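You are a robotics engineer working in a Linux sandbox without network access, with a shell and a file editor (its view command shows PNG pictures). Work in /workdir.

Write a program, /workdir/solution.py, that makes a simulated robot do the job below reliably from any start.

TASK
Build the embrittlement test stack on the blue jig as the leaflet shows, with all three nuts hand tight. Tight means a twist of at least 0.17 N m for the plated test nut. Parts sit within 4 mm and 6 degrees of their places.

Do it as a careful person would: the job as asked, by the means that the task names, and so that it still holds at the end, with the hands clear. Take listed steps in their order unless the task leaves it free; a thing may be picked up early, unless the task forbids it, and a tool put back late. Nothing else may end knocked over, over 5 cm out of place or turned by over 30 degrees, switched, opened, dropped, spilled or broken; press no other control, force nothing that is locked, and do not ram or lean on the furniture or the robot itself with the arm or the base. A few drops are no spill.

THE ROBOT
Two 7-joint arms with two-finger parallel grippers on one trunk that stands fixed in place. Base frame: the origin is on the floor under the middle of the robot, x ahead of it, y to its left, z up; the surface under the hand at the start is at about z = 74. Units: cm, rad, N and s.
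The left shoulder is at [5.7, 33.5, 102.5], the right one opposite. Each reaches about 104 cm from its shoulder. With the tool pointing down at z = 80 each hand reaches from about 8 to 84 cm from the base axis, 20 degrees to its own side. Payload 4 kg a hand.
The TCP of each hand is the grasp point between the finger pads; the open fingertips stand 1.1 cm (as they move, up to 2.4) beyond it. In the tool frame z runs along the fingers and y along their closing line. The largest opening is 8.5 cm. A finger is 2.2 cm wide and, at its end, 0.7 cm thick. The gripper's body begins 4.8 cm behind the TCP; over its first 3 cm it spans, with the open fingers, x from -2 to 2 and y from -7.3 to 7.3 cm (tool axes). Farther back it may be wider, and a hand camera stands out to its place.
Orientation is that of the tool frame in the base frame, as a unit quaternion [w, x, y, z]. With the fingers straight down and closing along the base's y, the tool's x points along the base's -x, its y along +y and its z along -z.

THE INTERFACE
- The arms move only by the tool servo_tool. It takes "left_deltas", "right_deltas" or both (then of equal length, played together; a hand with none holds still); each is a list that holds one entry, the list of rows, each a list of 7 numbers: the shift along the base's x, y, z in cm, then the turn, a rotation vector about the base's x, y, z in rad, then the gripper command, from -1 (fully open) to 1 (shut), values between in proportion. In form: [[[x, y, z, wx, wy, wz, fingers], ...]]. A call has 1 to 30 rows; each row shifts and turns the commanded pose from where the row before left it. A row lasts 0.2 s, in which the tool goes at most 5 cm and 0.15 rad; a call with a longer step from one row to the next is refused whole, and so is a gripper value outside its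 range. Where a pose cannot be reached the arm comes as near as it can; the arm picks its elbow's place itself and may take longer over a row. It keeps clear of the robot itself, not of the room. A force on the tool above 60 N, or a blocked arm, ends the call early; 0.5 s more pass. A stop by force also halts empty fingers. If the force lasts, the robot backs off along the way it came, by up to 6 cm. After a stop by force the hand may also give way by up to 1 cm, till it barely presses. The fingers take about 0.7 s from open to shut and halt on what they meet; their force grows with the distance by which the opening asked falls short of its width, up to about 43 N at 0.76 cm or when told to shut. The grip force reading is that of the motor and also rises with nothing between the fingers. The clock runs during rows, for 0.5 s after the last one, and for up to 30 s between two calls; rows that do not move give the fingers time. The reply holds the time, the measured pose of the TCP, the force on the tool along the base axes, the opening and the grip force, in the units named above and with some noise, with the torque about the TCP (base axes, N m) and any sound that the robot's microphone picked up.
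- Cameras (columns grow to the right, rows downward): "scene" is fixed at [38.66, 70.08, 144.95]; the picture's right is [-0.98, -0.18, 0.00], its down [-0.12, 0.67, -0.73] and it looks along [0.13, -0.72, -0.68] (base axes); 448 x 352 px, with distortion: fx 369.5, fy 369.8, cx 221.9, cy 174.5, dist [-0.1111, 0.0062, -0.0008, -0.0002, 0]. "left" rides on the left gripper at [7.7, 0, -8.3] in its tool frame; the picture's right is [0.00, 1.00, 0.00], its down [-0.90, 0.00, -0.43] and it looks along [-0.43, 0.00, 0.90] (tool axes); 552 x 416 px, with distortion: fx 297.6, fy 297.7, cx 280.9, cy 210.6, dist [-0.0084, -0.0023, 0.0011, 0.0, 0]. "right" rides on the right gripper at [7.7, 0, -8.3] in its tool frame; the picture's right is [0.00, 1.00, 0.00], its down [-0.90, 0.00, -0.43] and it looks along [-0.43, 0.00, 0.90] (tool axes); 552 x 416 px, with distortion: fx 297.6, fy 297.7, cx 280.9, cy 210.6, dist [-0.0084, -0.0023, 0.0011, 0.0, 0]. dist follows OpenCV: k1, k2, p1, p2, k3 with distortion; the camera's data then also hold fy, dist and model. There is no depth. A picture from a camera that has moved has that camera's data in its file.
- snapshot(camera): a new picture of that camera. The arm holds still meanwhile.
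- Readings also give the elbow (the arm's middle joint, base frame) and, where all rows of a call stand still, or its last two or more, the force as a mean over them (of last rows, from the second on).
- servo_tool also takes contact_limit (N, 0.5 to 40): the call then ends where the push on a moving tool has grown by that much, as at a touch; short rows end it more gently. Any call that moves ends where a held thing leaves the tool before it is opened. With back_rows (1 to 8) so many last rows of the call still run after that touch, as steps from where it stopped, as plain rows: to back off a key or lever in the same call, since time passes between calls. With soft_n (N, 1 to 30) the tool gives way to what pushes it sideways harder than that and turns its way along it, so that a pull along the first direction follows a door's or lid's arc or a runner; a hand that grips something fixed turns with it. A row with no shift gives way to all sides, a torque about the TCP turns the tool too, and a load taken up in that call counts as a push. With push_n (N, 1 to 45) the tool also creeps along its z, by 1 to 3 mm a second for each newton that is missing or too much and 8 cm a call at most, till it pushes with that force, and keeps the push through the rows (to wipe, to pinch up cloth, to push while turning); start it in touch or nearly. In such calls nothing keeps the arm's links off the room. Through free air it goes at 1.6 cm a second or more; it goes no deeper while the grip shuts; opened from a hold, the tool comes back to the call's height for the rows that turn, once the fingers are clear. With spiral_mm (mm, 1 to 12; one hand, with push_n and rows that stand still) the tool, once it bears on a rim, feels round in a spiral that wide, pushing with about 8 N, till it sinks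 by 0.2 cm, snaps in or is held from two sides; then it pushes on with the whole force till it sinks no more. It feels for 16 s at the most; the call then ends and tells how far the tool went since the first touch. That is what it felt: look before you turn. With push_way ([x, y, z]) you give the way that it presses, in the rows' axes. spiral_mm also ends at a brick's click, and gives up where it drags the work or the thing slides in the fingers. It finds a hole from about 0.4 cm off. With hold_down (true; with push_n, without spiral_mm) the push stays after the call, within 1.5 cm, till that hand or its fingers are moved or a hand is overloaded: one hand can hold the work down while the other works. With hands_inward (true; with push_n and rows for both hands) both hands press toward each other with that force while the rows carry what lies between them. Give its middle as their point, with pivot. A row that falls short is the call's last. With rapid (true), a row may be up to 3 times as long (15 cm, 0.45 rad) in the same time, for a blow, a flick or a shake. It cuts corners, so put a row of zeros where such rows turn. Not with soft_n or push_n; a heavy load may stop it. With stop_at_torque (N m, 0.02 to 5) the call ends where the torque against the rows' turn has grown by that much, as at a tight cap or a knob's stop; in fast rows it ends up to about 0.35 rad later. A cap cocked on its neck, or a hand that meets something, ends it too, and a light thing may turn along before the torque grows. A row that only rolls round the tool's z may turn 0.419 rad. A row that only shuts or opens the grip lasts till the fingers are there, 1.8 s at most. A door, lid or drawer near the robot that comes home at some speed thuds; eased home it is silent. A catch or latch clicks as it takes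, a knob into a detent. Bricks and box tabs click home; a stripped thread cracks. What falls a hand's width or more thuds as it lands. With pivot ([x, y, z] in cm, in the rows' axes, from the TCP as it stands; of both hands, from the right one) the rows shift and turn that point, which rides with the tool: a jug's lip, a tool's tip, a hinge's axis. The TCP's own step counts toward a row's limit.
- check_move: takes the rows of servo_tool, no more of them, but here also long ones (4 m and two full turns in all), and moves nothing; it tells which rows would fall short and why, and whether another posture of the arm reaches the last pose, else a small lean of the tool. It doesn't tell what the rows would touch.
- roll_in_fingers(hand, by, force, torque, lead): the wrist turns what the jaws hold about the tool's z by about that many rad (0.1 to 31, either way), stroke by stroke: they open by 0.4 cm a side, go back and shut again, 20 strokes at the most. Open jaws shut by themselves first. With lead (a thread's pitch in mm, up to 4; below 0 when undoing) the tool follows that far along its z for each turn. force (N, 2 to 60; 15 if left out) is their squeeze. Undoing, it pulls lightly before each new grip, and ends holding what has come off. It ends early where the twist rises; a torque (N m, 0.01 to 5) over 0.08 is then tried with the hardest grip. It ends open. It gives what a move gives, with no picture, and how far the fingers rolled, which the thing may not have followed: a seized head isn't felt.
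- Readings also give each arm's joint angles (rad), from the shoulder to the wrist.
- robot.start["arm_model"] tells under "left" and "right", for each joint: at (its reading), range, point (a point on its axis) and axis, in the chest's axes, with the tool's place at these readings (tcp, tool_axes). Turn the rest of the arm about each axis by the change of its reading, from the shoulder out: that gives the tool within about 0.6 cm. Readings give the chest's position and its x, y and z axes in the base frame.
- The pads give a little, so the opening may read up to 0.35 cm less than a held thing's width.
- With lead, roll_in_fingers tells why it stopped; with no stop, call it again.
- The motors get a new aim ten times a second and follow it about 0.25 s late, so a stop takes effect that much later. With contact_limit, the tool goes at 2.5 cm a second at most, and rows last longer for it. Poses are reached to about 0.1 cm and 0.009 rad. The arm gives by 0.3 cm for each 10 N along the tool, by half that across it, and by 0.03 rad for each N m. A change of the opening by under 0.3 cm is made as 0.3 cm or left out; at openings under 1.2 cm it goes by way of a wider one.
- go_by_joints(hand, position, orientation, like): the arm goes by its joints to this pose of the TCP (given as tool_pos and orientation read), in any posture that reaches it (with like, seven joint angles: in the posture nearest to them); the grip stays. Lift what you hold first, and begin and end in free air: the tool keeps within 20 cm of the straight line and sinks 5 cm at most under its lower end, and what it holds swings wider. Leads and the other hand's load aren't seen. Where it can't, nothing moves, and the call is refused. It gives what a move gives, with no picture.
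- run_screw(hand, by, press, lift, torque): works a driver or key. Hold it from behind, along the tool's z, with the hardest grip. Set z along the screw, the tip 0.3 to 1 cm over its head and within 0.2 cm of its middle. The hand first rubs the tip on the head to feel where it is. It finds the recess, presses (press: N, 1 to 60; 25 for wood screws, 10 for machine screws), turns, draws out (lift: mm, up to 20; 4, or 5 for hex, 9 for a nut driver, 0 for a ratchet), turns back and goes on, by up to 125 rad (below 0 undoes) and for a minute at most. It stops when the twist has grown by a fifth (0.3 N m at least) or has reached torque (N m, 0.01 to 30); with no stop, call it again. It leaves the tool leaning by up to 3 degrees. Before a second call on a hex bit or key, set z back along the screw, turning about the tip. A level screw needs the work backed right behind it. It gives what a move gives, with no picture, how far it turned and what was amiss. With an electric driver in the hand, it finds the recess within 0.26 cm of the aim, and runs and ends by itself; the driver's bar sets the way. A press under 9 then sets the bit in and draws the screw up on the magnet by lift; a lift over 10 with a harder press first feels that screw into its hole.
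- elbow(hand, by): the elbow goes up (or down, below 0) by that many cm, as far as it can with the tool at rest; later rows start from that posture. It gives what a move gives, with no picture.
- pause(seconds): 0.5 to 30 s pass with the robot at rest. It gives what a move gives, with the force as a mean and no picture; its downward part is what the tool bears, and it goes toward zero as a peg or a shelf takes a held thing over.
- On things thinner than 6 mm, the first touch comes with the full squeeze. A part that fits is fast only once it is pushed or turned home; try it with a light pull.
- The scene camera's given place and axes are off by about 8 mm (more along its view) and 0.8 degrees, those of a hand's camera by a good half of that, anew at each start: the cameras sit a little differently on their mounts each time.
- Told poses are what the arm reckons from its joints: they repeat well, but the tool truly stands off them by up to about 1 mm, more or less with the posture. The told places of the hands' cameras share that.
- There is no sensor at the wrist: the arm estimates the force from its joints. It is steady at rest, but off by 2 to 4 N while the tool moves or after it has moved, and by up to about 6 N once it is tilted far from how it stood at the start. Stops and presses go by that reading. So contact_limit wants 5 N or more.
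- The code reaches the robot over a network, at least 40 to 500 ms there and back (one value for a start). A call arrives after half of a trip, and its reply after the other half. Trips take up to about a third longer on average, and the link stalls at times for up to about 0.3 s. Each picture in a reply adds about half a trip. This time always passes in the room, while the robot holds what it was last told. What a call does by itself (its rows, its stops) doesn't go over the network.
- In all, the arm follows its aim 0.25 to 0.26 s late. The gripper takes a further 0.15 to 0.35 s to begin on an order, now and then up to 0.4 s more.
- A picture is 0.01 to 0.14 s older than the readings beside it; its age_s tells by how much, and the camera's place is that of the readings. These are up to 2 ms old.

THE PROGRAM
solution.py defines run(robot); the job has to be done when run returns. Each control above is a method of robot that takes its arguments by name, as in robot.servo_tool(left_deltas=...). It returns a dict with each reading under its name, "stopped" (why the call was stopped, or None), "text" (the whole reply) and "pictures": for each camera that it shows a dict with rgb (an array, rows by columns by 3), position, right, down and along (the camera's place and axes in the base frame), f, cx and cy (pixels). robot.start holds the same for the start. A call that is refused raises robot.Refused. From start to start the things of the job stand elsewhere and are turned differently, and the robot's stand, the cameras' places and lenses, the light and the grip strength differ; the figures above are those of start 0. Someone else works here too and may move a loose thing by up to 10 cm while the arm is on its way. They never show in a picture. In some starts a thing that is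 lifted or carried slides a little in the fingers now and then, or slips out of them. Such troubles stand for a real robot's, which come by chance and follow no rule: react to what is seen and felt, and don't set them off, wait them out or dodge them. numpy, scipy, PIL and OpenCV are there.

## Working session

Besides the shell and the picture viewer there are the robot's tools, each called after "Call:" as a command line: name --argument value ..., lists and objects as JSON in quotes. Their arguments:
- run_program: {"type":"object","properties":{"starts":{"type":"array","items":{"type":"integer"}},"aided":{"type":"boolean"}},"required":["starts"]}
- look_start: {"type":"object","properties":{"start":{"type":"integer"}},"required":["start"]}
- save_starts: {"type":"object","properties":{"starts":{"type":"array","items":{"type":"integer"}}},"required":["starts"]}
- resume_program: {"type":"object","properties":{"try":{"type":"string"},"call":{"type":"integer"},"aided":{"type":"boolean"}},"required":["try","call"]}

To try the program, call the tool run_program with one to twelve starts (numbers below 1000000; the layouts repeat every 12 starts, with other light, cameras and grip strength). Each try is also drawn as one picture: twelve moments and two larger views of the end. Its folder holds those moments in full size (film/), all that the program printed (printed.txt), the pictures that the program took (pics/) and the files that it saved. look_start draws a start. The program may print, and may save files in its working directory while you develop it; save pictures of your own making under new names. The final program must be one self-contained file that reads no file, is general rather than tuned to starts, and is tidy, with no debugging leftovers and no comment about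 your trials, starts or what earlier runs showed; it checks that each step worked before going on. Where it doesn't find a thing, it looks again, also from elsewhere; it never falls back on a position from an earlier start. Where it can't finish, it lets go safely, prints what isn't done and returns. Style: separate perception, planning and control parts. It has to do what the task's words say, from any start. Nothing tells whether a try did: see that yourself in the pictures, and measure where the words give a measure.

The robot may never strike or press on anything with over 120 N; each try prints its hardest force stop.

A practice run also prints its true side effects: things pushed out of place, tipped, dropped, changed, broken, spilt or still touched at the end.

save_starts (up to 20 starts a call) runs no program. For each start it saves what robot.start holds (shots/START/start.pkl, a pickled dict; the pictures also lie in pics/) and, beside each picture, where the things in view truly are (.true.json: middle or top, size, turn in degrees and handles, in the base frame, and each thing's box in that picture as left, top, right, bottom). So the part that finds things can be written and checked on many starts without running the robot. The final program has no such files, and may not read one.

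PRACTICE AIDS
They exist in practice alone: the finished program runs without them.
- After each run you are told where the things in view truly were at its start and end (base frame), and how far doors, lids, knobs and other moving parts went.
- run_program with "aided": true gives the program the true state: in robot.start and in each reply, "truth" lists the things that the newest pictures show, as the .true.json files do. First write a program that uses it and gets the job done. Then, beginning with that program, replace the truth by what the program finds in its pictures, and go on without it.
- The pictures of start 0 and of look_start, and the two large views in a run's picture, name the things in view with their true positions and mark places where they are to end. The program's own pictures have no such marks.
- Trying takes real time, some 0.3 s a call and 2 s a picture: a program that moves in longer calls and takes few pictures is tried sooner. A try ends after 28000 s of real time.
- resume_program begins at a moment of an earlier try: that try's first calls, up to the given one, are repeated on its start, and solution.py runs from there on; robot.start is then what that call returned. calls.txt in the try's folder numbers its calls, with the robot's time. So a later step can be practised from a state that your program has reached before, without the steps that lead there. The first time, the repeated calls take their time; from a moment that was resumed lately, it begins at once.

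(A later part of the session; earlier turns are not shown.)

View /workdir/v/b.png

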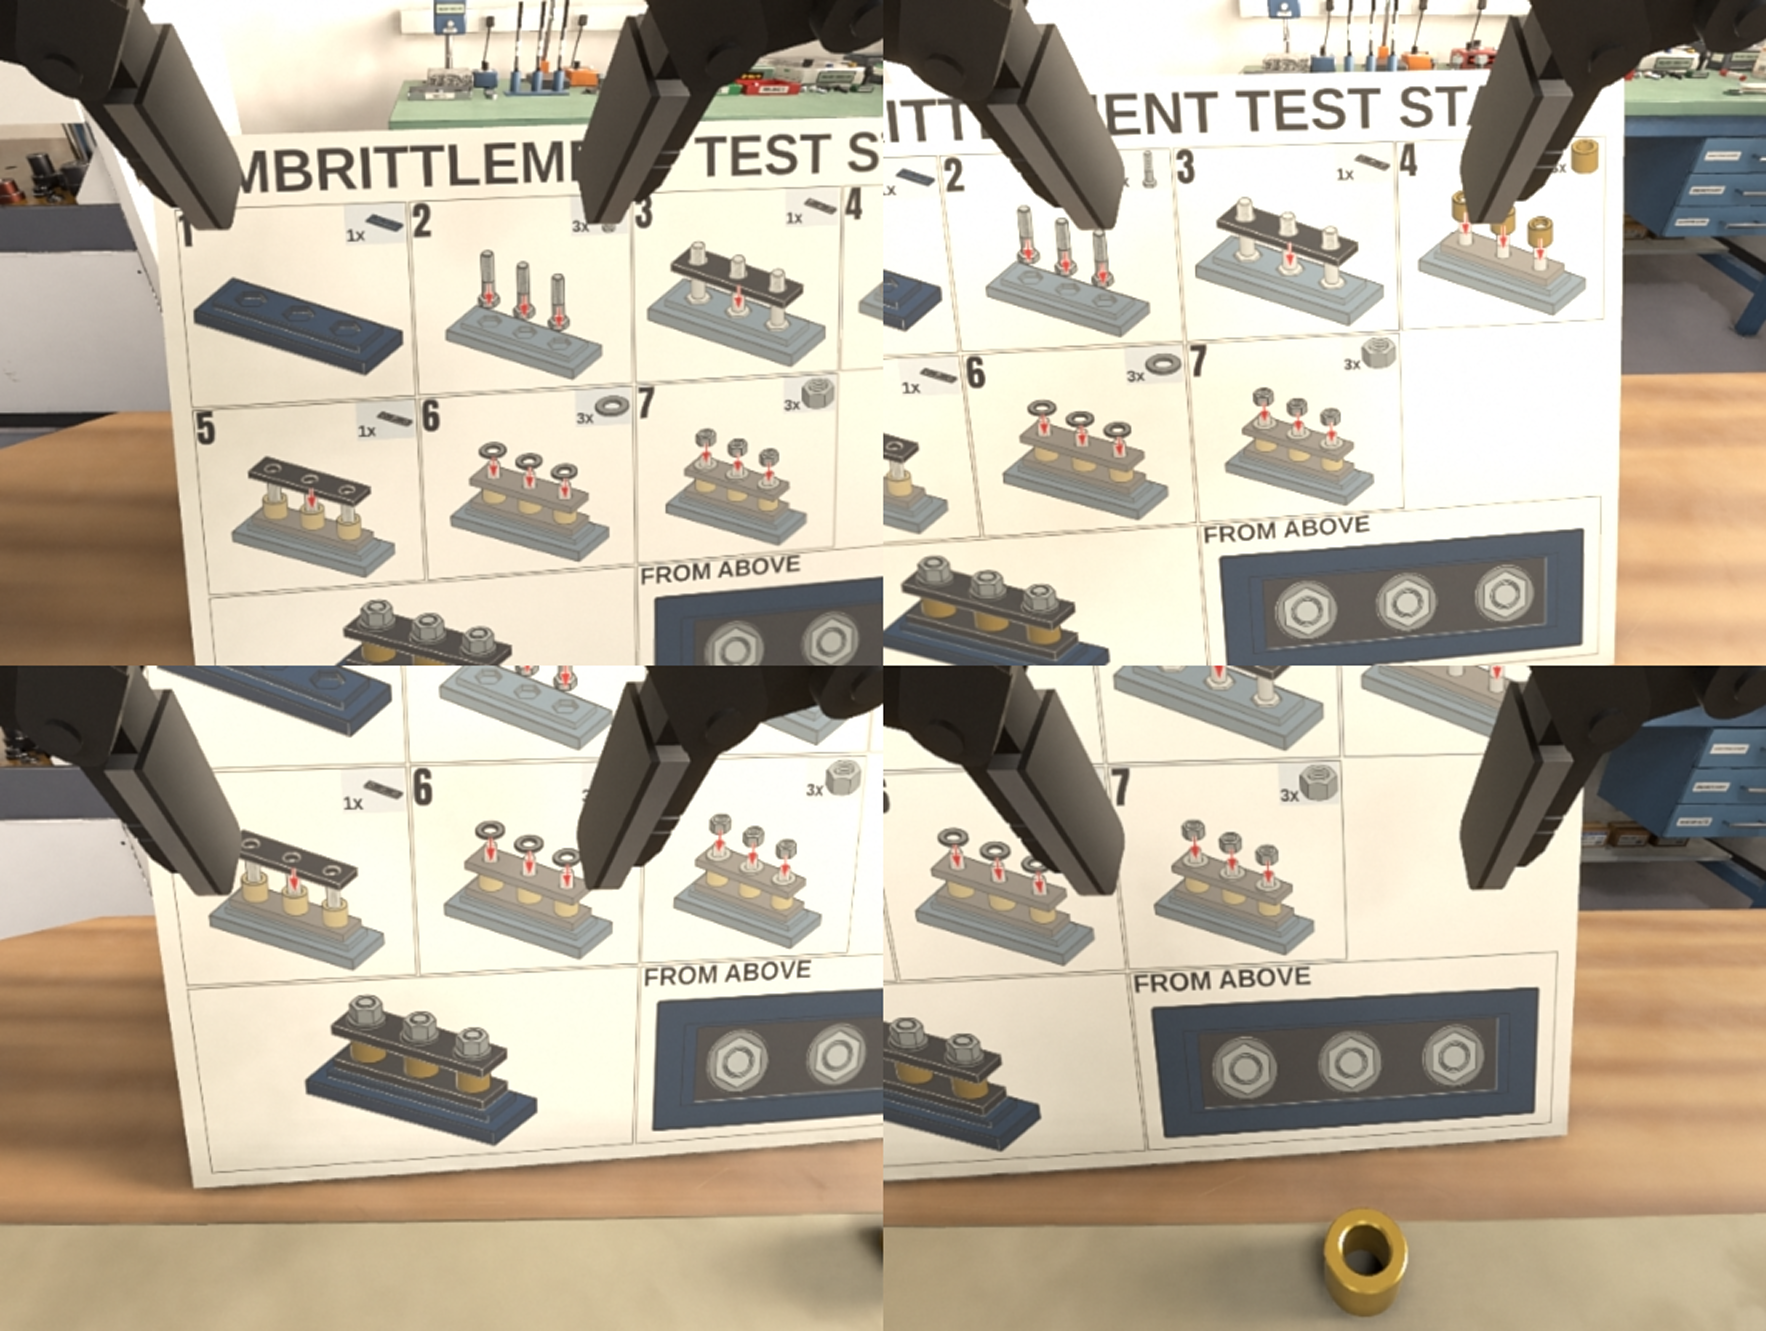

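View /workdir/v/c.png

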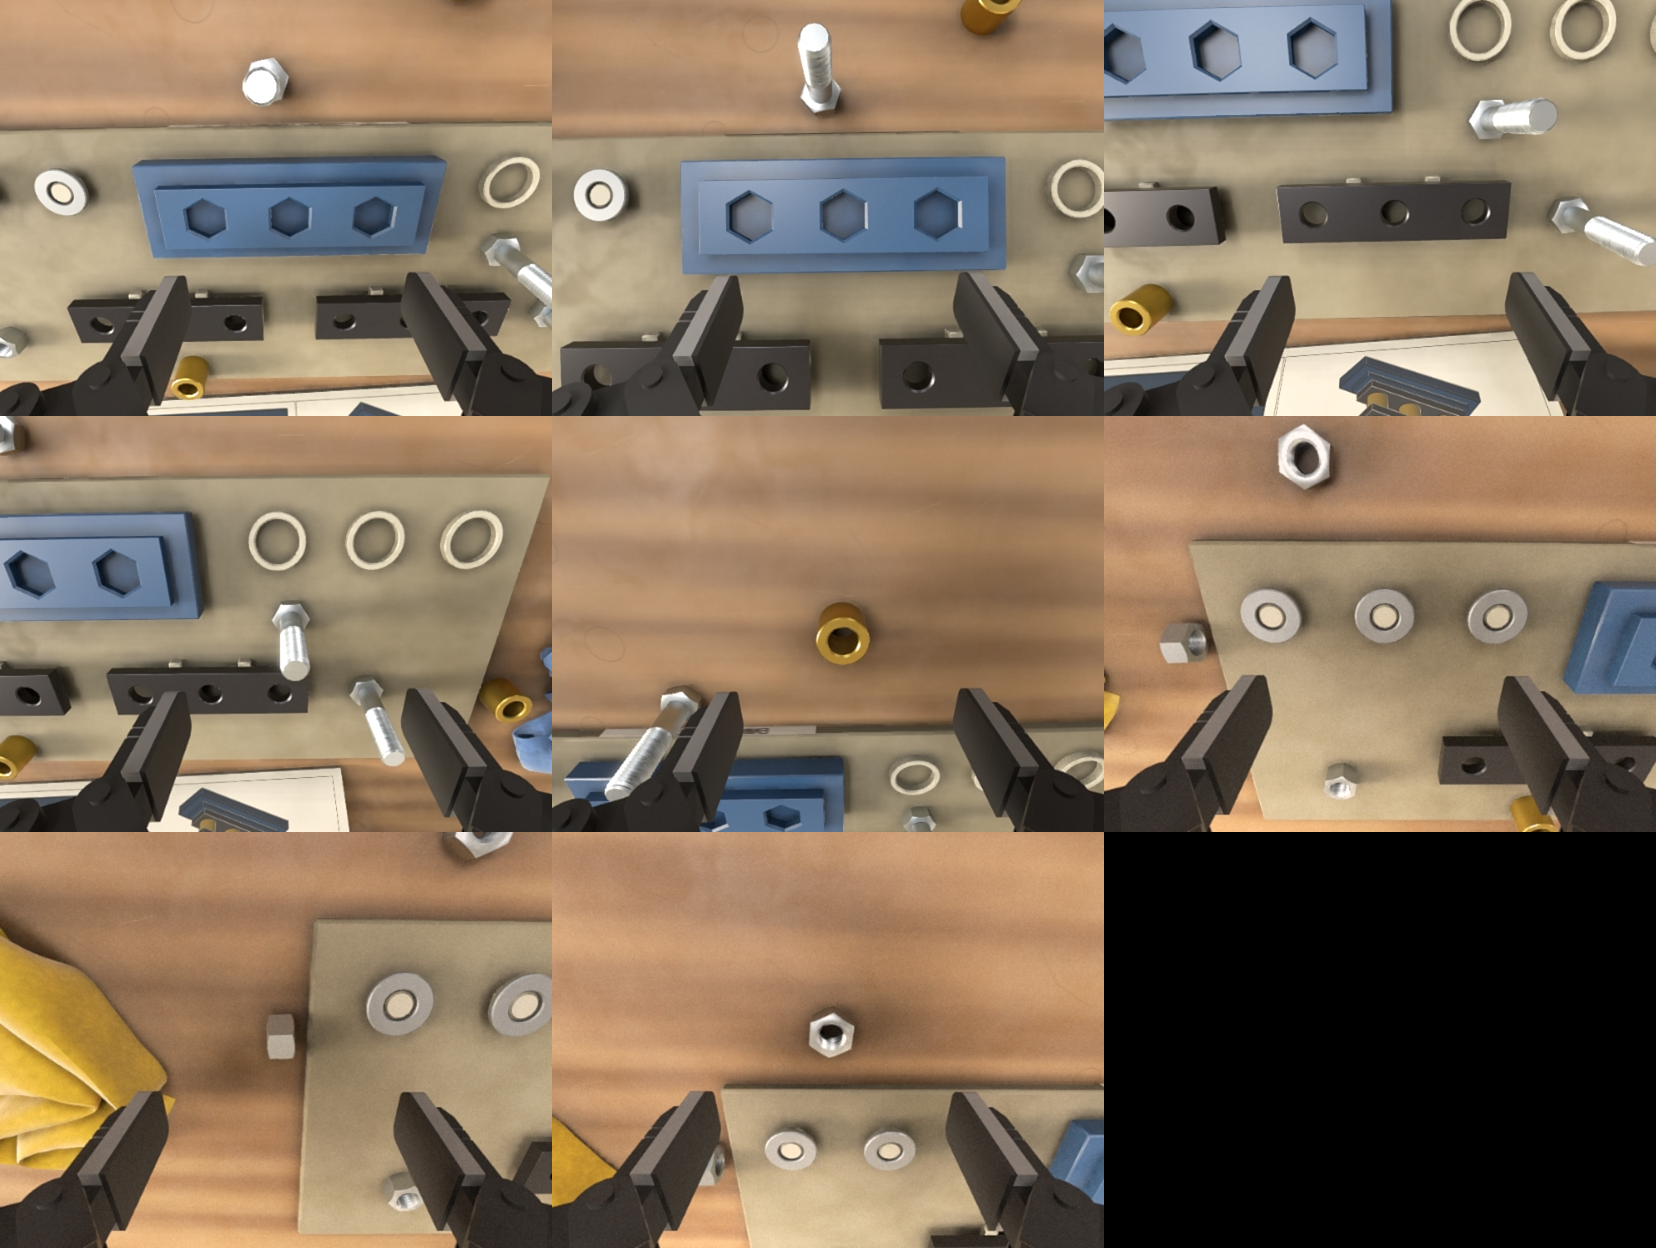

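```bash
cd /workdir; cat > dev/base.py <<'E'
import time, pickle
import numpy as np
from scipy.spatial.transform import Rotation as Rot
np.set_printoptions(precision=2,suppress=True,linewidth=200)
DOWN = np.array([[-1.,0,0],[0,1,0],[0,0,-1]])
def rot(v): return Rot.from_rotvec(v).as_matrix()
def rvec(R): return Rot.from_matrix(R).as_rotvec()
def quat_R(q): return Rot.from_quat([q[1],q[2],q[3],q[0]]).as_matrix()
def unit(v): v=np.asarray(v,float); return v/np.linalg.norm(v)
CAM_P=np.array([7.7,0,-8.3])
def down(yaw=0,pitch=0,roll=0):
    return rot([0,0,np.radians(yaw)])@rot([0,-np.radians(pitch),0])@rot([np.radians(roll),0,0])@DOWN
def gcmd(gap): return float(np.clip(1-2*gap/8.5,-1,1))
class Arm:
    def __init__(s,robot,side):
        s.robot=robot; s.side=side; s.sg=1 if side=='left' else -1; s.take(robot.start); s.grip=gcmd(s.gap); s.quiet=False
    def take(s,r):
        s.r=r; s.p=np.array(r[s.side+'_tool_pos'],float); s.R=quat_R(r[s.side+'_orientation'])
        s.gap=r[s.side+'_finger_gap']; s.F=np.array(r[s.side+'_contact_force']); s.q=np.array(r[s.side+'_joint angles'])
        return r
    def ypr(s):
        y,p,r=Rot.from_matrix(s.R@DOWN.T).as_euler('ZYX',degrees=True)
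        y=s.sg*((s.sg*y+80)%360-80)
        return np.array([y,-p,r])
    def log(s,r,tag):
        if not s.quiet: print(f"t={r['t']:.1f} {s.side[0]} {tag} p={s.p} ypr={s.ypr()} gap={s.gap} F={s.F} T={r[s.side+'_ft_torque']} gf={r[s.side+'_grip_force']} stop={r['stopped']}",[ (k,v) for k,v in r.items() if not k.startswith(('left','right','chest')) and k not in ('t','text','stopped','truth','pictures')])
    def rows(s,rows,**k):
        r=s.take(s.robot.servo_tool(**{s.side+'_deltas':[[[float(x) for x in row] for row in rows]]},**k))
        s.log(r,f'n={len(rows)} {k}')
        return r
    def move(s,p,ypr=None,step=4.,tail=0,**k):
        a=s.ypr(); b=a if ypr is None else np.array(list(ypr)+[0]*(3-len(ypr)),float)
        d=np.array(p,float)-s.p
        n=max(1,int(np.ceil(max(np.linalg.norm(d)/step,np.radians(np.linalg.norm(b-a))/0.125))))
        Rs=[down(*(a+(b-a)*i/n)) for i in range(n+1)]
        rows=[list(d/n)+list(rvec(Rs[i+1]@Rs[i].T))+[s.grip] for i in range(n)]+[[0]*6+[s.grip]]*tail
        for i in range(0,len(rows),30): r=s.rows(rows[i:i+30],**k)
        return r
    def fingers(s,gap,n=2):
        s.grip=gcmd(gap); return s.rows([[0]*6+[s.grip]]*n)
    def look(s,target,dist,yaw=0,pitch=0,roll=0):
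        R=down(yaw,pitch,roll); along=R@unit([-.43,0,.9031])
        s.move(np.array(target)-along*dist-R@CAM_P,(yaw,pitch,roll))
        return s.snap()
    def snap(s):
        r=s.robot.snapshot(camera=s.side); s.truth=r.get('truth'); return r
def near(truth,name,p,n=1):
    c=sorted([t for t in truth if name in t['name']],key=lambda t:np.linalg.norm(np.array(t['centre'])-p))
    return c[0] if c else None
def show(a,name,p):
    t=near(a.r.get('truth',[]),name,p)
    if t: print('     truth',name,t['centre'],t['yaw'],t['tilt'])
E
cat > dev/e2.py <<'E'
def run(robot):
    L=Arm(robot,'left'); R=Arm(robot,'right')
    R.move([42,-35,105],(0,0))
    J=np.array([59.5,-5,77.6])
    L.look(J,22,0,0); L.look(J,18,0,-10); L.look(J+[-1,3,0],20,90,0)
    bolts=[([65.2,25.2],121),([70.4,23.6],76),([75.6,-2],157)]
    for (b,yw),k in zip([bolts[0],bolts[1],bolts[2]],(-1,0,1)):
        far=b[1]<0
        A=R if far else L
        if far: L.move([45,35,100],(0,0))
        y0=-60 if far else 60
        A.grip=gcmd(3.5)
        A.move([*b,92],(y0,0)); A.snap()
        A.move([*b,82.5],(y0,0)); A.snap()
        A.fingers(0); show(A,'test bolt',A.p)
        A.move([*b,92],(y0,0)); A.snap(); show(A,'test bolt',A.p)
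        dy=(30-yw+30)%60-30
        P=J+[0,5.6*k,0]
        A.move([P[0],P[1],92],(y0+dy,0))
        A.move([P[0],P[1],85.6],(y0+dy,0)); A.snap(); show(A,'test bolt',A.p)
        A.move([P[0],P[1],83.6],(y0+dy,0),step=.3,contact_limit=6); show(A,'test bolt',A.p)
        A.fingers(3.5); show(A,'test bolt',A.p)
        A.move([P[0],P[1],92],(y0+dy,0)); A.snap()
E
cat dev/base.py dev/e2.py > solution.py
```

```text
(no output)
```

Call:
run_program --starts '[4]' --aided true

```text
start 4: the program ran to its end; ended at 56 s after 50 calls; force stops 0; side effects: none; picture: runs/006_start4/film.png
truly, at the start (base frame, cm): hardened plate middle [69.5, 5.0, 76.3], turned -90.0 degrees; hardened plate middle [69.5, -15.0, 76.3], turned -90.0 degrees; plated test bolt middle [75.6, -2.0, 78.7], turned 157.0 degrees; spacer sleeve middle [63.5, 8.4, 76.2], turned -9.0 degrees; hardened washer middle [58.0, -20.5, 76.0], turned -90.0 degrees; plated test bolt middle [70.4, 23.6, 78.7], turned 76.0 degrees; spacer sleeve middle [77.0, 7.2, 76.2], turned 53.0 degrees; hardened washer middle [58.0, -27.0, 76.0], turned -90.0 degrees; plated test bolt middle [65.2, 25.2, 78.7], turned 121.0 degrees; spacer sleeve middle [76.3, 19.1, 76.2], turned 122.0 degrees; hardened washer middle [58.0, -33.5, 76.0], turned -90.0 degrees; plated test nut middle [77.2, -28.6, 75.7], turned -145.0 degrees; plated test nut middle [67.3, -42.1, 74.7], turned 38.0 degrees; plated test nut middle [67.9, -33.1, 75.7], turned 123.0 degrees; bolt jig middle [59.5, -5.0, 76.3], turned -90.0 degrees; beige kit board middle [66.5, -5.0, 75.0], turned -90.0 degrees
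truly, at the end (base frame, cm): hardened plate middle [69.5, 5.0, 76.3], turned -90.0 degrees; hardened plate middle [69.5, -15.0, 76.3], turned -90.0 degrees; plated test bolt middle [75.6, -2.0, 78.7], turned 157.0 degrees; spacer sleeve middle [63.5, 8.4, 76.2], turned -9.0 degrees; hardened washer middle [58.0, -20.5, 76.0], turned -90.0 degrees; plated test bolt middle [59.5, -5.0, 80.5], turned 90.0 degrees; spacer sleeve middle [77.0, 7.2, 76.2], turned 53.0 degrees; hardened washer middle [58.0, -27.0, 76.0], turned -90.0 degrees; plated test bolt middle [59.5, -10.5, 80.5], turned 151.0 degrees; spacer sleeve middle [76.3, 19.1, 76.2], turned 122.0 degrees; hardened washer middle [58.0, -33.5, 76.0], turned -90.0 degrees; plated test nut middle [77.2, -28.6, 75.7], turned -145.0 degrees; plated test nut middle [67.3, -42.1, 74.7], turned 38.0 degrees; plated test nut middle [67.9, -33.1, 75.7], turned 123.0 degrees; bolt jig middle [59.5, -5.0, 76.3], turned -90.0 degrees; beige kit board middle [66.5, -5.0, 75.0], turned -90.0 degrees
 stop=None []
     truth test bolt [59.6, -5.0, 81.8] 90.0 1
t=35.8 l n=7 {'contact_limit': 6} p=[59.44 -4.99 84.3 ] ypr=[73.99  0.02 -0.16] gap=1.55 F=[-1.4 -1.8  0.4] T=[0.31, -0.21, 0.0] gf=43.4 stop=stopped in row 7 (left hand): the force on the tool changed by as much as was asked; the commanded pose now lies on the row's line, as far along as the tool got [('stopped in row 7 (left hand)', "the force on the tool changed by as much as was asked; the commanded pose now lies on the row's line, as far along as the tool got")]
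     truth test bolt [59.5, -5.0, 80.6] 90.0 0
t=37.2 l n=2 {} p=[59.45 -4.99 84.31] ypr=[73.99  0.21  0.27] gap=3.49 F=[-1.4 -2.1 -0.5] T=[0.38, -0.15, 0.06] gf=0.1 stop=None []
     truth test bolt [59.5, -5.0, 80.5] 90.0 0
t=38.1 l n=2 {} p=[59.52 -5.04 92.06] ypr=[73.99 -0.43  0.18] gap=3.49 F=[ 0.3 -0.7 -0.8] T=[0.33, 0.15, 0.27] gf=0.0 stop=None []
t=41.0 l n=11 {} p=[44.92 34.99 99.9 ] ypr=[-0.23  0.46 -0.11] gap=3.49 F=[ 0.8  0.1 -1. ] T=[0.03, 0.21, -0.07] gf=0.0 stop=None []
t=44.7 r n=13 {} p=[71.02 -6.45 93.7 ] ypr=[-51.95   0.     0.26] gap=3.49 F=[-0.7 -1.3  2.4] T=[0.22, -0.18, -0.04] gf=0.0 stop=None []
t=46.0 r n=4 {} p=[71.53 -5.76 91.7 ] ypr=[-53.23   0.1    0.56] gap=3.49 F=[-0.4 -0.1  1.8] T=[0.09, -0.23, -0.04] gf=0.1 stop=None []
t=47.6 r n=2 {} p=[71.56 -5.79 91.76] ypr=[-53.39   0.2    0.62] gap=0.0 F=[-0.7  0.1  1.9] T=[0.19, -0.26, -0.02] gf=35.4 stop=None []
     truth test bolt [75.6, -2.0, 78.7] 157.0 0
t=48.4 r n=2 {} p=[71.58 -5.71 91.74] ypr=[-53.39   0.2    0.62] gap=0.0 F=[-1.  -0.8  2.8] T=[0.24, -0.27, -0.03] gf=35.4 stop=None []
     truth test bolt [75.6, -2.0, 78.7] 157.0 0
t=50.5 r n=4 {} p=[59.52  0.65 92.06] ypr=[-67.    -0.35   0.32] gap=0.0 F=[-0.8 -1.2  1.1] T=[0.18, -0.23, -0.21] gf=35.2 stop=None []
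t=51.4 r n=2 {} p=[59.56  0.57 85.61] ypr=[-67.16   0.44  -0.26] gap=0.0 F=[ 0.6 -0.6  1.6] T=[0.34, 0.06, -0.14] gf=35.9 stop=None []
     truth test bolt [59.5, -5.0, 80.5] 90.0 0
t=53.4 r n=7 {'contact_limit': 6} p=[59.41  0.58 83.53] ypr=[-67.     0.19   0.13] gap=0.0 F=[ 0.2 -0.8  3.3] T=[0.15, -0.01, 0.05] gf=35.6 stop=None []
     truth test bolt [59.5, -5.0, 80.5] 90.0 0
t=55.0 r n=2 {} p=[59.46  0.56 83.54] ypr=[-67.    -0.1   -0.06] gap=3.49 F=[-0.3 -0.6  1.4] T=[0.15, -0.05, -0.1] gf=0.0 stop=None []
     truth test bolt [59.5, -5.0, 80.5] 90.0 0
t=56.2 r n=3 {} p=[59.49  0.62 92.03] ypr=[-66.9   -0.22   0.13] gap=3.49 F=[ 0.8 -1.   1.1] T=[0.18, -0.04, -0.14] gf=0.1 stop=None []
```

```bash
cd /workdir; cut -c1-170 runs/006_start4/printed.txt | head -24; cat > dev/mont.py <<'E'
import cv2,glob,numpy as np,sys
def mont(files,out,cols=3,scale=1.0,crop=None):
    ims=[]
    for f in files:
        im=cv2.imread(f) if isinstance(f,str) else f
        if crop: im=im[crop[1]:crop[3],crop[0]:crop[2]]
        im=cv2.resize(im,None,fx=scale,fy=scale,interpolation=cv2.INTER_CUBIC if scale>1 else cv2.INTER_AREA)
        if isinstance(f,str): cv2.putText(im,f.split('/')[-1][:-4],(3,14),0,0.5,(0,255,0),1)
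        ims.append(im)
    h=max(i.shape[0] for i in ims); w=max(i.shape[1] for i in ims)
    ims=[np.pad(i,((0,h-i.shape[0]),(0,w-i.shape[1]),(0,0))) for i in ims]
    while len(ims)%cols: ims.append(ims[0]*0)
    cv2.imwrite(out,np.vstack([np.hstack(ims[i:i+cols]) for i in range(0,len(ims),cols)]))
if __name__=='__main__':
    run=sys.argv[1]; f=sorted(glob.glob(f'runs/{run}*/pics/*.png'))[3:]
    sel=eval('f['+sys.argv[2]+']') if ':' in sys.argv[2] else [x for x in f if int(x.split('/')[-1].split('_')[0]) in eval('['+sys.argv[2]+']')]
    mont(sel,'v/a.png',int(sys.argv[3]) if len(sys.argv)>3 else 3,float(sys.argv[4]) if len(sys.argv)>4 else 1.0, eval(sys.argv[5]) if len(sys.argv)>5 else None)
E
python3 dev/mont.py 006 3:9
```

```text
t=1.7 r n=5 {} p=[ 41.91 -35.01 105.03] ypr=[-0.    0.11  0.  ] gap=8.53 F=[ 0.9 -0.3  0.5] T=[0.1, 0.08, -0.16] gf=0.1 stop=None []
t=4.8 l n=9 {} p=[57.79 -4.89 89.26] ypr=[-0.11 -0.    0.  ] gap=8.53 F=[ 2.2  1.1 -1.1] T=[-0.13, 0.44, -0.05] gf=0.0 stop=None []
t=6.8 l n=2 {} p=[60.77 -5.11 85.35] ypr=[-0.11 -9.98  0.11] gap=8.53 F=[ 0.7 -0.4 -1.4] T=[0.12, 0.2, -0.07] gf=0.0 stop=None []
t=10.0 l n=13 {} p=[58.57 -2.86 87.3 ] ypr=[90.16 -0.32  0.  ] gap=8.53 F=[-0.6  0.2 -0.9] T=[0.0, -0.24, 0.11] gf=0.0 stop=None []
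t=12.3 l n=8 {} p=[65.18 25.24 91.94] ypr=[60.   -0.02 -0.26] gap=3.56 F=[-0.7  0.4  0.3] T=[-0.07, -0.12, 0.09] gf=0.0 stop=None []
t=13.5 l n=3 {} p=[65.31 25.19 82.59] ypr=[60.1   0.21  0.14] gap=3.56 F=[ 1.   0.2 -0.5] T=[0.09, 0.13, -0.04] gf=0.1 stop=None []
t=15.1 l n=2 {} p=[65.23 25.19 82.53] ypr=[60.1   0.21  0.14] gap=1.55 F=[ 1.3  0.3 -0.6] T=[0.09, 0.19, 0.03] gf=43.9 stop=None []
     truth test bolt [65.2, 25.2, 78.8] 121.0 0
t=16.3 l n=3 {} p=[65.18 25.2  91.95] ypr=[60.1   0.17  0.3 ] gap=1.55 F=[ 0.3  1.1 -3.7] T=[-0.09, 0.1, 0.01] gf=43.6 stop=None []
     truth test bolt [65.2, 25.2, 88.2] 121.0 0
t=18.9 l n=10 {} p=[ 59.6  -10.63  92.09] ypr=[88.79  0.   -0.32] gap=1.55 F=[ 1.2  2.3 -2.4] T=[-0.33, 0.18, 0.04] gf=44.0 stop=None []
t=19.9 l n=2 {} p=[ 59.44 -10.57  85.55] ypr=[89.19 -0.16  0.16] gap=1.55 F=[ 0.  -0.7 -2.3] T=[0.11, 0.04, -0.04] gf=43.9 stop=None []
     truth test bolt [59.5, -10.7, 81.8] 150.0 1
t=21.5 l n=7 {'contact_limit': 6} p=[ 59.45 -10.5   84.87] ypr=[89.19 -0.08  0.24] gap=1.55 F=[-0.5 -1.  -1.8] T=[0.25, -0.01, 0.0] gf=44.1 stop=stopped in row 5 (left ha
     truth test bolt [59.5, -10.6, 81.1] 150.0 0
t=22.9 l n=2 {} p=[ 59.39 -10.59  84.96] ypr=[88.7  -0.08  0.24] gap=3.49 F=[ 1.3 -1.8  0. ] T=[0.32, 0.13, 0.02] gf=0.1 stop=None []
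     truth test bolt [59.5, -10.5, 80.5] 151.0 0
t=23.8 l n=2 {} p=[ 59.47 -10.59  92.05] ypr=[89.19  0.   -0.49] gap=3.49 F=[ 0.  -1.4 -0.6] T=[0.24, -0.04, 0.12] gf=0.1 stop=None []
t=26.2 l n=9 {} p=[70.44 23.6  91.85] ypr=[59.75 -0.2   0.11] gap=3.49 F=[-0.8 -2.3 -1.1] T=[0.43, 0.07, 0.08] gf=0.1 stop=None []
t=27.5 l n=3 {} p=[70.42 23.62 82.6 ] ypr=[60.26  0.31  0.08] gap=3.49 F=[-0.5  0.3 -0.3] T=[0.01, -0.03, 0.12] gf=0.0 stop=None []
t=29.1 l n=2 {} p=[70.39 23.63 82.54] ypr=[60.26  0.31  0.08] gap=1.55 F=[-0.3  0.  -1. ] T=[0.05, -0.05, 0.13] gf=44.1 stop=None []
     truth test bolt [70.4, 23.6, 78.8] 76.0 0
t=30.4 l n=3 {} p=[70.4  23.62 92.  ] ypr=[59.85 -0.1   0.06] gap=1.55 F=[ 2.   0.  -1.6] T=[0.05, 0.16, 0.12] gf=44.2 stop=None []
     truth test bolt [70.4, 23.6, 88.2] 75.0 1
```

View /workdir/v/a.png

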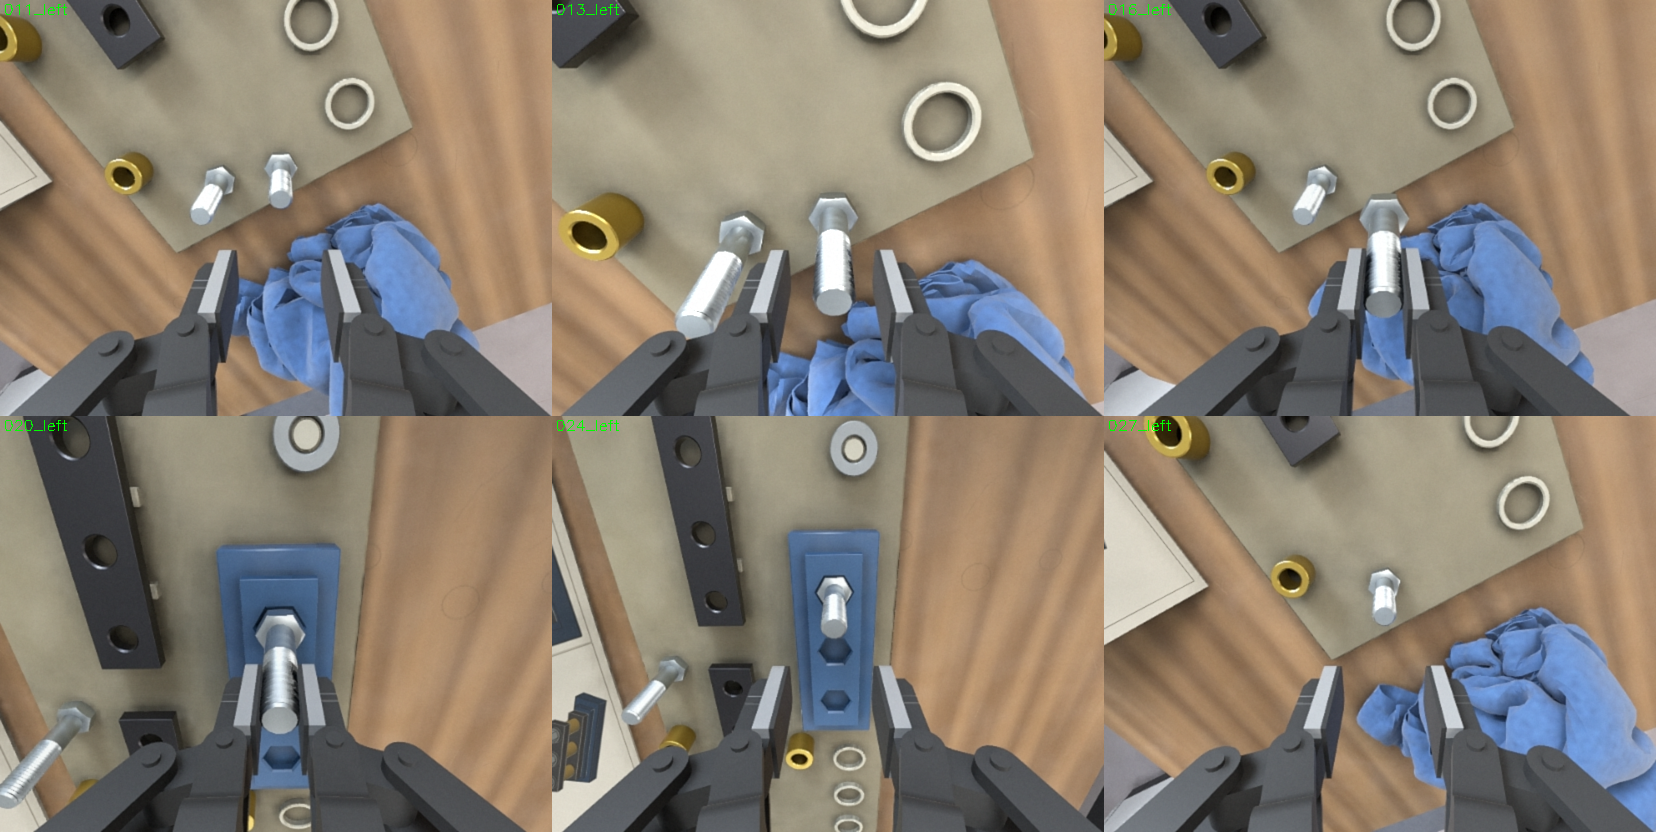

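```bash
cd /workdir; sed -n 34,42p runs/006_start4/calls.txt; cat > dev/e3.py <<'E'
def fine(A,p,ypr):
    A.move(p,ypr,tail=2)
def run(robot):
    L=Arm(robot,'left'); R=Arm(robot,'right')
    print([k for k in robot.start])
    J=np.array([59.5,-5,77.6])
    A=R; A.grip=gcmd(3.5)
    A.move([70,-5,92],(5,15))
    A.move([75.6,-2,92],(5,15)); 
    for i in range(2): A.take(robot.pause(seconds=0.5)); A.log(A.r,'pause')
    for d in (0.03,0.03,0.03,-0.03,-0.03,0.1,-0.1,0,0): A.rows([[d,0,0,0,0,0,A.grip]])
    A.snap()
    A.move([75.6,-2,82],(5,15),tail=2)
    A.fingers(0); show(A,'test bolt',A.p)
    A.move([75.6,-2,92],(5,15)); A.snap(); show(A,'test bolt',A.p)
    A.move([59.5,.5,92],(-2,15))
    A.move([59.5,.5,85.1],(-2,15),tail=2);A.snap(); show(A,'test bolt',A.p)
    A.move([59.5,.5,83.2],(-2,15),step=.3,contact_limit=8); show(A,'test bolt',A.p)
    A.fingers(3.5); A.move([59.5,.5,92]); show(A,'test bolt',A.p)
    # plate
    A.grip=gcmd(5.6)
    A.move([69.5,-15,90],(-90,0)); A.snap()
    A.move([69.5,-15,77.7],(-90,0),tail=2); A.snap()
    A.fingers(0); show(A,'plate',A.p)
    A.move([69.5,-15,90],(-90,0)); A.snap(); show(A,'plate',A.p)
    A.move([59.5,-5,90],(-90,0))
    A.move([59.5,-5,86.8],(-90,0),tail=2); A.snap(); show(A,'plate',A.p)
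    A.move([59.5,-5,79.3],(-90,0),step=.4,contact_limit=8); A.snap(); show(A,'plate',A.p)
    A.fingers(5.6); A.move([59.5,-5,92]); show(A,'plate',A.p); A.snap()
E
cat dev/base.py dev/e3.py > solution.py
```

```text
34 38.1 s servo_tool
35 38.2 s snapshot
36 41.0 s servo_tool
37 44.7 s servo_tool
38 44.7 s snapshot
39 46.0 s servo_tool
40 46.0 s snapshot
41 47.6 s servo_tool
42 48.4 s servo_tool
```

Call:
resume_program --try "runs/006_start4" --call 36 --aided true

```text
start 4: the program ran to its end; ended at 87 s after 39 calls; force stops 0; side effects: none; picture: runs/007_start4/film.png
truly, at the start (base frame, cm): hardened plate middle [69.5, 5.0, 76.3], turned -90.0 degrees; hardened plate middle [69.5, -15.0, 76.3], turned -90.0 degrees; plated test bolt middle [75.6, -2.0, 78.7], turned 157.0 degrees; spacer sleeve middle [63.5, 8.4, 76.2], turned -9.0 degrees; hardened washer middle [58.0, -20.5, 76.0], turned -90.0 degrees; plated test bolt middle [70.4, 23.6, 78.7], turned 76.0 degrees; spacer sleeve middle [77.0, 7.2, 76.2], turned 53.0 degrees; hardened washer middle [58.0, -27.0, 76.0], turned -90.0 degrees; plated test bolt middle [65.2, 25.2, 78.7], turned 121.0 degrees; spacer sleeve middle [76.3, 19.1, 76.2], turned 122.0 degrees; hardened washer middle [58.0, -33.5, 76.0], turned -90.0 degrees; plated test nut middle [77.2, -28.6, 75.7], turned -145.0 degrees; plated test nut middle [67.3, -42.1, 74.7], turned 38.0 degrees; plated test nut middle [67.9, -33.1, 75.7], turned 123.0 degrees; bolt jig middle [59.5, -5.0, 76.3], turned -90.0 degrees; beige kit board middle [66.5, -5.0, 75.0], turned -90.0 degrees
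truly, at the end (base frame, cm): hardened plate middle [69.5, 5.0, 76.3], turned -90.0 degrees; hardened plate middle [59.6, -4.9, 78.3], turned -90.0 degrees; plated test bolt middle [59.5, 0.5, 80.5], turned 149.0 degrees; spacer sleeve middle [63.5, 8.4, 76.2], turned -9.0 degrees; hardened washer middle [58.0, -20.5, 76.0], turned -90.0 degrees; plated test bolt middle [59.5, -5.0, 80.5], turned 90.0 degrees; spacer sleeve middle [77.0, 7.2, 76.2], turned 53.0 degrees; hardened washer middle [58.0, -27.0, 76.0], turned -90.0 degrees; plated test bolt middle [59.5, -10.5, 80.5], turned 151.0 degrees; spacer sleeve middle [76.3, 19.1, 76.2], turned 122.0 degrees; hardened washer middle [58.0, -33.5, 76.0], turned -90.0 degrees; plated test nut middle [77.2, -28.6, 75.7], turned -145.0 degrees; plated test nut middle [67.3, -42.1, 74.7], turned 38.0 degrees; plated test nut middle [67.9, -33.1, 75.7], turned 123.0 degrees; bolt jig middle [59.5, -5.0, 76.3], turned -90.0 degrees; beige kit board middle [66.5, -5.0, 75.0], turned -90.0 degrees
2] gf=43.5 stop=stopped in row 7 (right hand): the force on the tool changed by as much as was asked; the commanded pose now lies on the row's line, as far along as the tool got [('stopped in row 7 (right hand)', "the force on the tool changed by as much as was asked; the commanded pose now lies on the row's line, as far along as the tool got")]
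     truth test bolt [59.5, 0.5, 80.6] 150.0 0
t=66.6 r n=2 {} p=[59.54  0.53 83.74] ypr=[-1.86 14.82  0.13] gap=3.49 F=[-1.3  0.5  0.9] T=[-0.07, -0.21, -0.01] gf=0.1 stop=None []
t=67.8 r n=3 {} p=[59.5   0.48 92.02] ypr=[-1.86 14.7   0.13] gap=3.49 F=[0.1 0.5 0.1] T=[-0.17, -0.14, -0.03] gf=0.1 stop=None []
     truth test bolt [59.5, 0.5, 80.5] 149.0 0
t=70.9 r n=13 {} p=[ 69.53 -14.97  89.87] ypr=[-90.     0.32  -0.16] gap=5.69 F=[-0.7 -0.3  1.1] T=[0.11, 0.0, -0.04] gf=0.0 stop=None []
t=72.8 r n=6 {} p=[ 69.51 -15.05  77.7 ] ypr=[-90.08   0.    -0.16] gap=5.69 F=[-0.8 -1.6  2.9] T=[0.15, -0.07, 0.01] gf=0.0 stop=None []
t=74.8 r n=2 {} p=[ 69.52 -15.05  77.72] ypr=[-90.08   0.    -0.16] gap=4.0 F=[-1.9 -1.9  4.4] T=[0.25, -0.16, -0.05] gf=43.6 stop=None []
     truth plate [69.5, -15.0, 76.3] -90.0 0
t=76.3 r n=4 {} p=[ 69.45 -14.99  89.93] ypr=[-90.16  -0.08   0.08] gap=4.0 F=[-0.3 -0.8 -2.7] T=[0.02, -0.1, -0.12] gf=43.8 stop=None []
     truth plate [69.4, -15.0, 88.5] -90.0 0
t=77.8 r n=4 {} p=[59.48 -5.05 90.1 ] ypr=[-90.16  -0.     0.32] gap=4.0 F=[ 0.3 -2.6 -2.7] T=[0.4, 0.07, -0.1] gf=43.1 stop=None []
t=78.9 r n=3 {} p=[59.51 -4.98 86.79] ypr=[-89.6   -0.08  -0.4 ] gap=4.0 F=[-1.1  0.1 -1.9] T=[0.24, -0.2, 0.02] gf=44.1 stop=None []
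     truth plate [59.5, -5.0, 85.3] -90.0 0
t=83.7 r n=19 {'contact_limit': 8} p=[59.58 -4.97 79.88] ypr=[-90.16  -0.08   0.24] gap=4.0 F=[-0.2 -0.1  0.9] T=[0.04, -0.01, -0.15] gf=43.8 stop=stopped in row 19 (right hand): the force on the tool changed by as much as was asked; the commanded pose now lies on the row's line, as far along as the tool got [('stopped in row 19 (right hand)', "the force on the tool changed by as much as was asked; the commanded pose now lies on the row's line, as far along as the tool got")]
     truth plate [59.5, -5.0, 80.5] 90.0 0
t=85.1 r n=2 {} p=[59.58 -4.97 79.89] ypr=[-90.16  -0.08   0.24] gap=5.65 F=[-1.1 -0.5  2.5] T=[0.16, -0.28, -0.11] gf=0.1 stop=None []
t=86.5 r n=4 {} p=[59.44 -5.03 91.98] ypr=[-90.16  -0.16   0.16] gap=5.65 F=[-0.4 -0.8  1.7] T=[0.26, -0.19, -0.03] gf=0.0 stop=None []
     truth plate [59.5, -5.0, 80.5] 90.0 0
```

```bash
cd /workdir; cut -c1-150 runs/007_start4/printed.txt | head -26; sed -i "s/,\[ (k,v) for k,v in r.items() if not k.startswith(('left','right','chest'))/,[ (k,v) for k,v in r.items() if not k.startswith(('left','right','chest','stopped'))/; s/stop={r\['stopped'\]}/stop={str(r['stopped'])[:70]}/" dev/base.py; sed -i "s/near(a.r.get('truth',\[\]),name,p)/near(a.r.get('truth',[]),{'plate':'hardened plate'}.get(name,name),p)/" dev/base.py; python3 dev/mont.py 007 -6:; tail -2 runs/007_start4/calls.txt
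```

```text
['stopped', 'text', 't', 'left_tool_pos', 'left_orientation', 'left_contact_force', 'left_ft_torque', 'left_finger_gap', 'left_grip_force', 'left_join
t=44.5 r n=11 {} p=[69.95 -5.01 92.14] ypr=[ 4.85 14.95  0.06] gap=3.49 F=[-1.   0.7  0.5] T=[-0.08, -0.1, -0.1] gf=0.0 stop=None []
t=45.7 r n=2 {} p=[75.54 -1.99 91.94] ypr=[ 4.96 14.95  0.04] gap=3.49 F=[0.3 0.4 1.1] T=[-0.13, -0.01, -0.12] gf=0.1 stop=None []
t=46.7 r pause p=[75.59 -2.04 92.  ] ypr=[ 4.97 14.96  0.04] gap=3.49 F=[-0.1 -0.2  0.5] T=[0.03, -0.07, -0.16] gf=0.0 stop=None []
t=47.8 r pause p=[75.59 -2.04 91.99] ypr=[ 4.85 14.95  0.06] gap=3.49 F=[ 0.  -0.2  0.6] T=[0.03, -0.05, -0.15] gf=0.0 stop=None []
t=49.3 r n=1 {} p=[75.62 -1.95 91.89] ypr=[ 4.97 14.96  0.04] gap=3.49 F=[ 0.1 -0.2  2.1] T=[0.12, 0.04, -0.03] gf=0.0 stop=None []
t=50.0 r n=1 {} p=[75.62 -1.97 91.9 ] ypr=[ 4.85 14.95  0.06] gap=3.49 F=[ 0.3 -0.2  2.1] T=[0.12, 0.06, -0.02] gf=0.1 stop=None []
t=50.8 r n=1 {} p=[75.62 -1.97 91.9 ] ypr=[ 4.85 14.95  0.06] gap=3.49 F=[ 0.1 -0.2  2.2] T=[0.12, 0.04, -0.02] gf=0.0 stop=None []
t=51.6 r n=1 {} p=[75.62 -1.97 91.9 ] ypr=[ 4.85 14.95  0.06] gap=3.49 F=[ 0.1 -0.1  2.1] T=[0.11, 0.04, -0.03] gf=0.0 stop=None []
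t=52.3 r n=1 {} p=[75.62 -1.97 91.9 ] ypr=[ 4.85 14.95  0.06] gap=3.49 F=[ 0.2 -0.2  2.1] T=[0.12, 0.05, -0.02] gf=0.1 stop=None []
t=53.1 r n=1 {} p=[75.62 -1.97 91.9 ] ypr=[ 4.85 14.95  0.06] gap=3.49 F=[ 0.1 -0.2  2.2] T=[0.12, 0.03, -0.02] gf=0.0 stop=None []
t=53.8 r n=1 {} p=[75.62 -1.97 91.9 ] ypr=[ 4.97 14.96  0.04] gap=3.49 F=[ 0.2 -0.2  2.1] T=[0.12, 0.04, -0.02] gf=0.0 stop=None []
t=54.6 r n=1 {} p=[75.62 -1.97 91.9 ] ypr=[ 4.85 14.95  0.06] gap=3.49 F=[ 0.1 -0.3  2.1] T=[0.13, 0.04, -0.02] gf=0.0 stop=None []
t=55.3 r n=1 {} p=[75.62 -1.97 91.9 ] ypr=[ 4.85 14.95  0.06] gap=3.49 F=[ 0.2 -0.2  2.2] T=[0.12, 0.04, -0.01] gf=0.0 stop=None []
t=57.0 r n=5 {} p=[75.6  -2.02 81.94] ypr=[ 4.85 14.95  0.06] gap=3.49 F=[-0.3 -0.1  1.9] T=[0.02, 0.04, -0.12] gf=0.0 stop=None []
t=58.5 r n=2 {} p=[75.6  -2.03 81.95] ypr=[ 5.44 14.96 -0.02] gap=1.55 F=[-0.1  0.2  1.9] T=[-0.18, 0.07, -0.2] gf=43.8 stop=None []
     truth test bolt [75.6, -2.0, 78.7] 157.0 0
t=59.7 r n=3 {} p=[75.44 -1.89 91.92] ypr=[ 4.96 14.84  0.05] gap=1.55 F=[-0.3 -0.5 -0.6] T=[0.16, 0.08, -0.24] gf=44.2 stop=None []
     truth test bolt [75.5, -1.9, 88.7] 156.0 0
t=61.4 r n=5 {} p=[59.58  0.4  92.08] ypr=[-2.26 15.64 -0.38] gap=1.55 F=[-0.1 -0.9 -0.6] T=[0.17, -0.11, -0.04] gf=43.8 stop=None []
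t=62.7 r n=4 {} p=[59.51  0.55 85.16] ypr=[-1.88 14.7   0.24] gap=1.55 F=[0.8 0.3 0.5] T=[-0.03, 0.04, -0.09] gf=43.3 stop=None []
     truth test bolt [59.5, 0.6, 82.0] 149.0 0
t=65.0 r n=7 {'contact_limit': 8} p=[59.54  0.53 83.74] ypr=[-1.86 14.82  0.13] gap=1.55 F=[-1.4  0.2  0.9] T=[-0.08, -0.22, -0.02] gf=43.5 stop=stopp
     truth test bolt [59.5, 0.5, 80.6] 150.0 0
t=66.6 r n=2 {} p=[59.54  0.53 83.74] ypr=[-1.86 14.82  0.13] gap=3.49 F=[-1.3  0.5  0.9] T=[-0.07, -0.21, -0.01] gf=0.1 stop=None []
t=67.8 r n=3 {} p=[59.5   0.48 92.02] ypr=[-1.86 14.7   0.13] gap=3.49 F=[0.1 0.5 0.1] T=[-0.17, -0.14, -0.03] gf=0.1 stop=None []
74 86.5 s servo_tool
75 86.5 s snapshot
```

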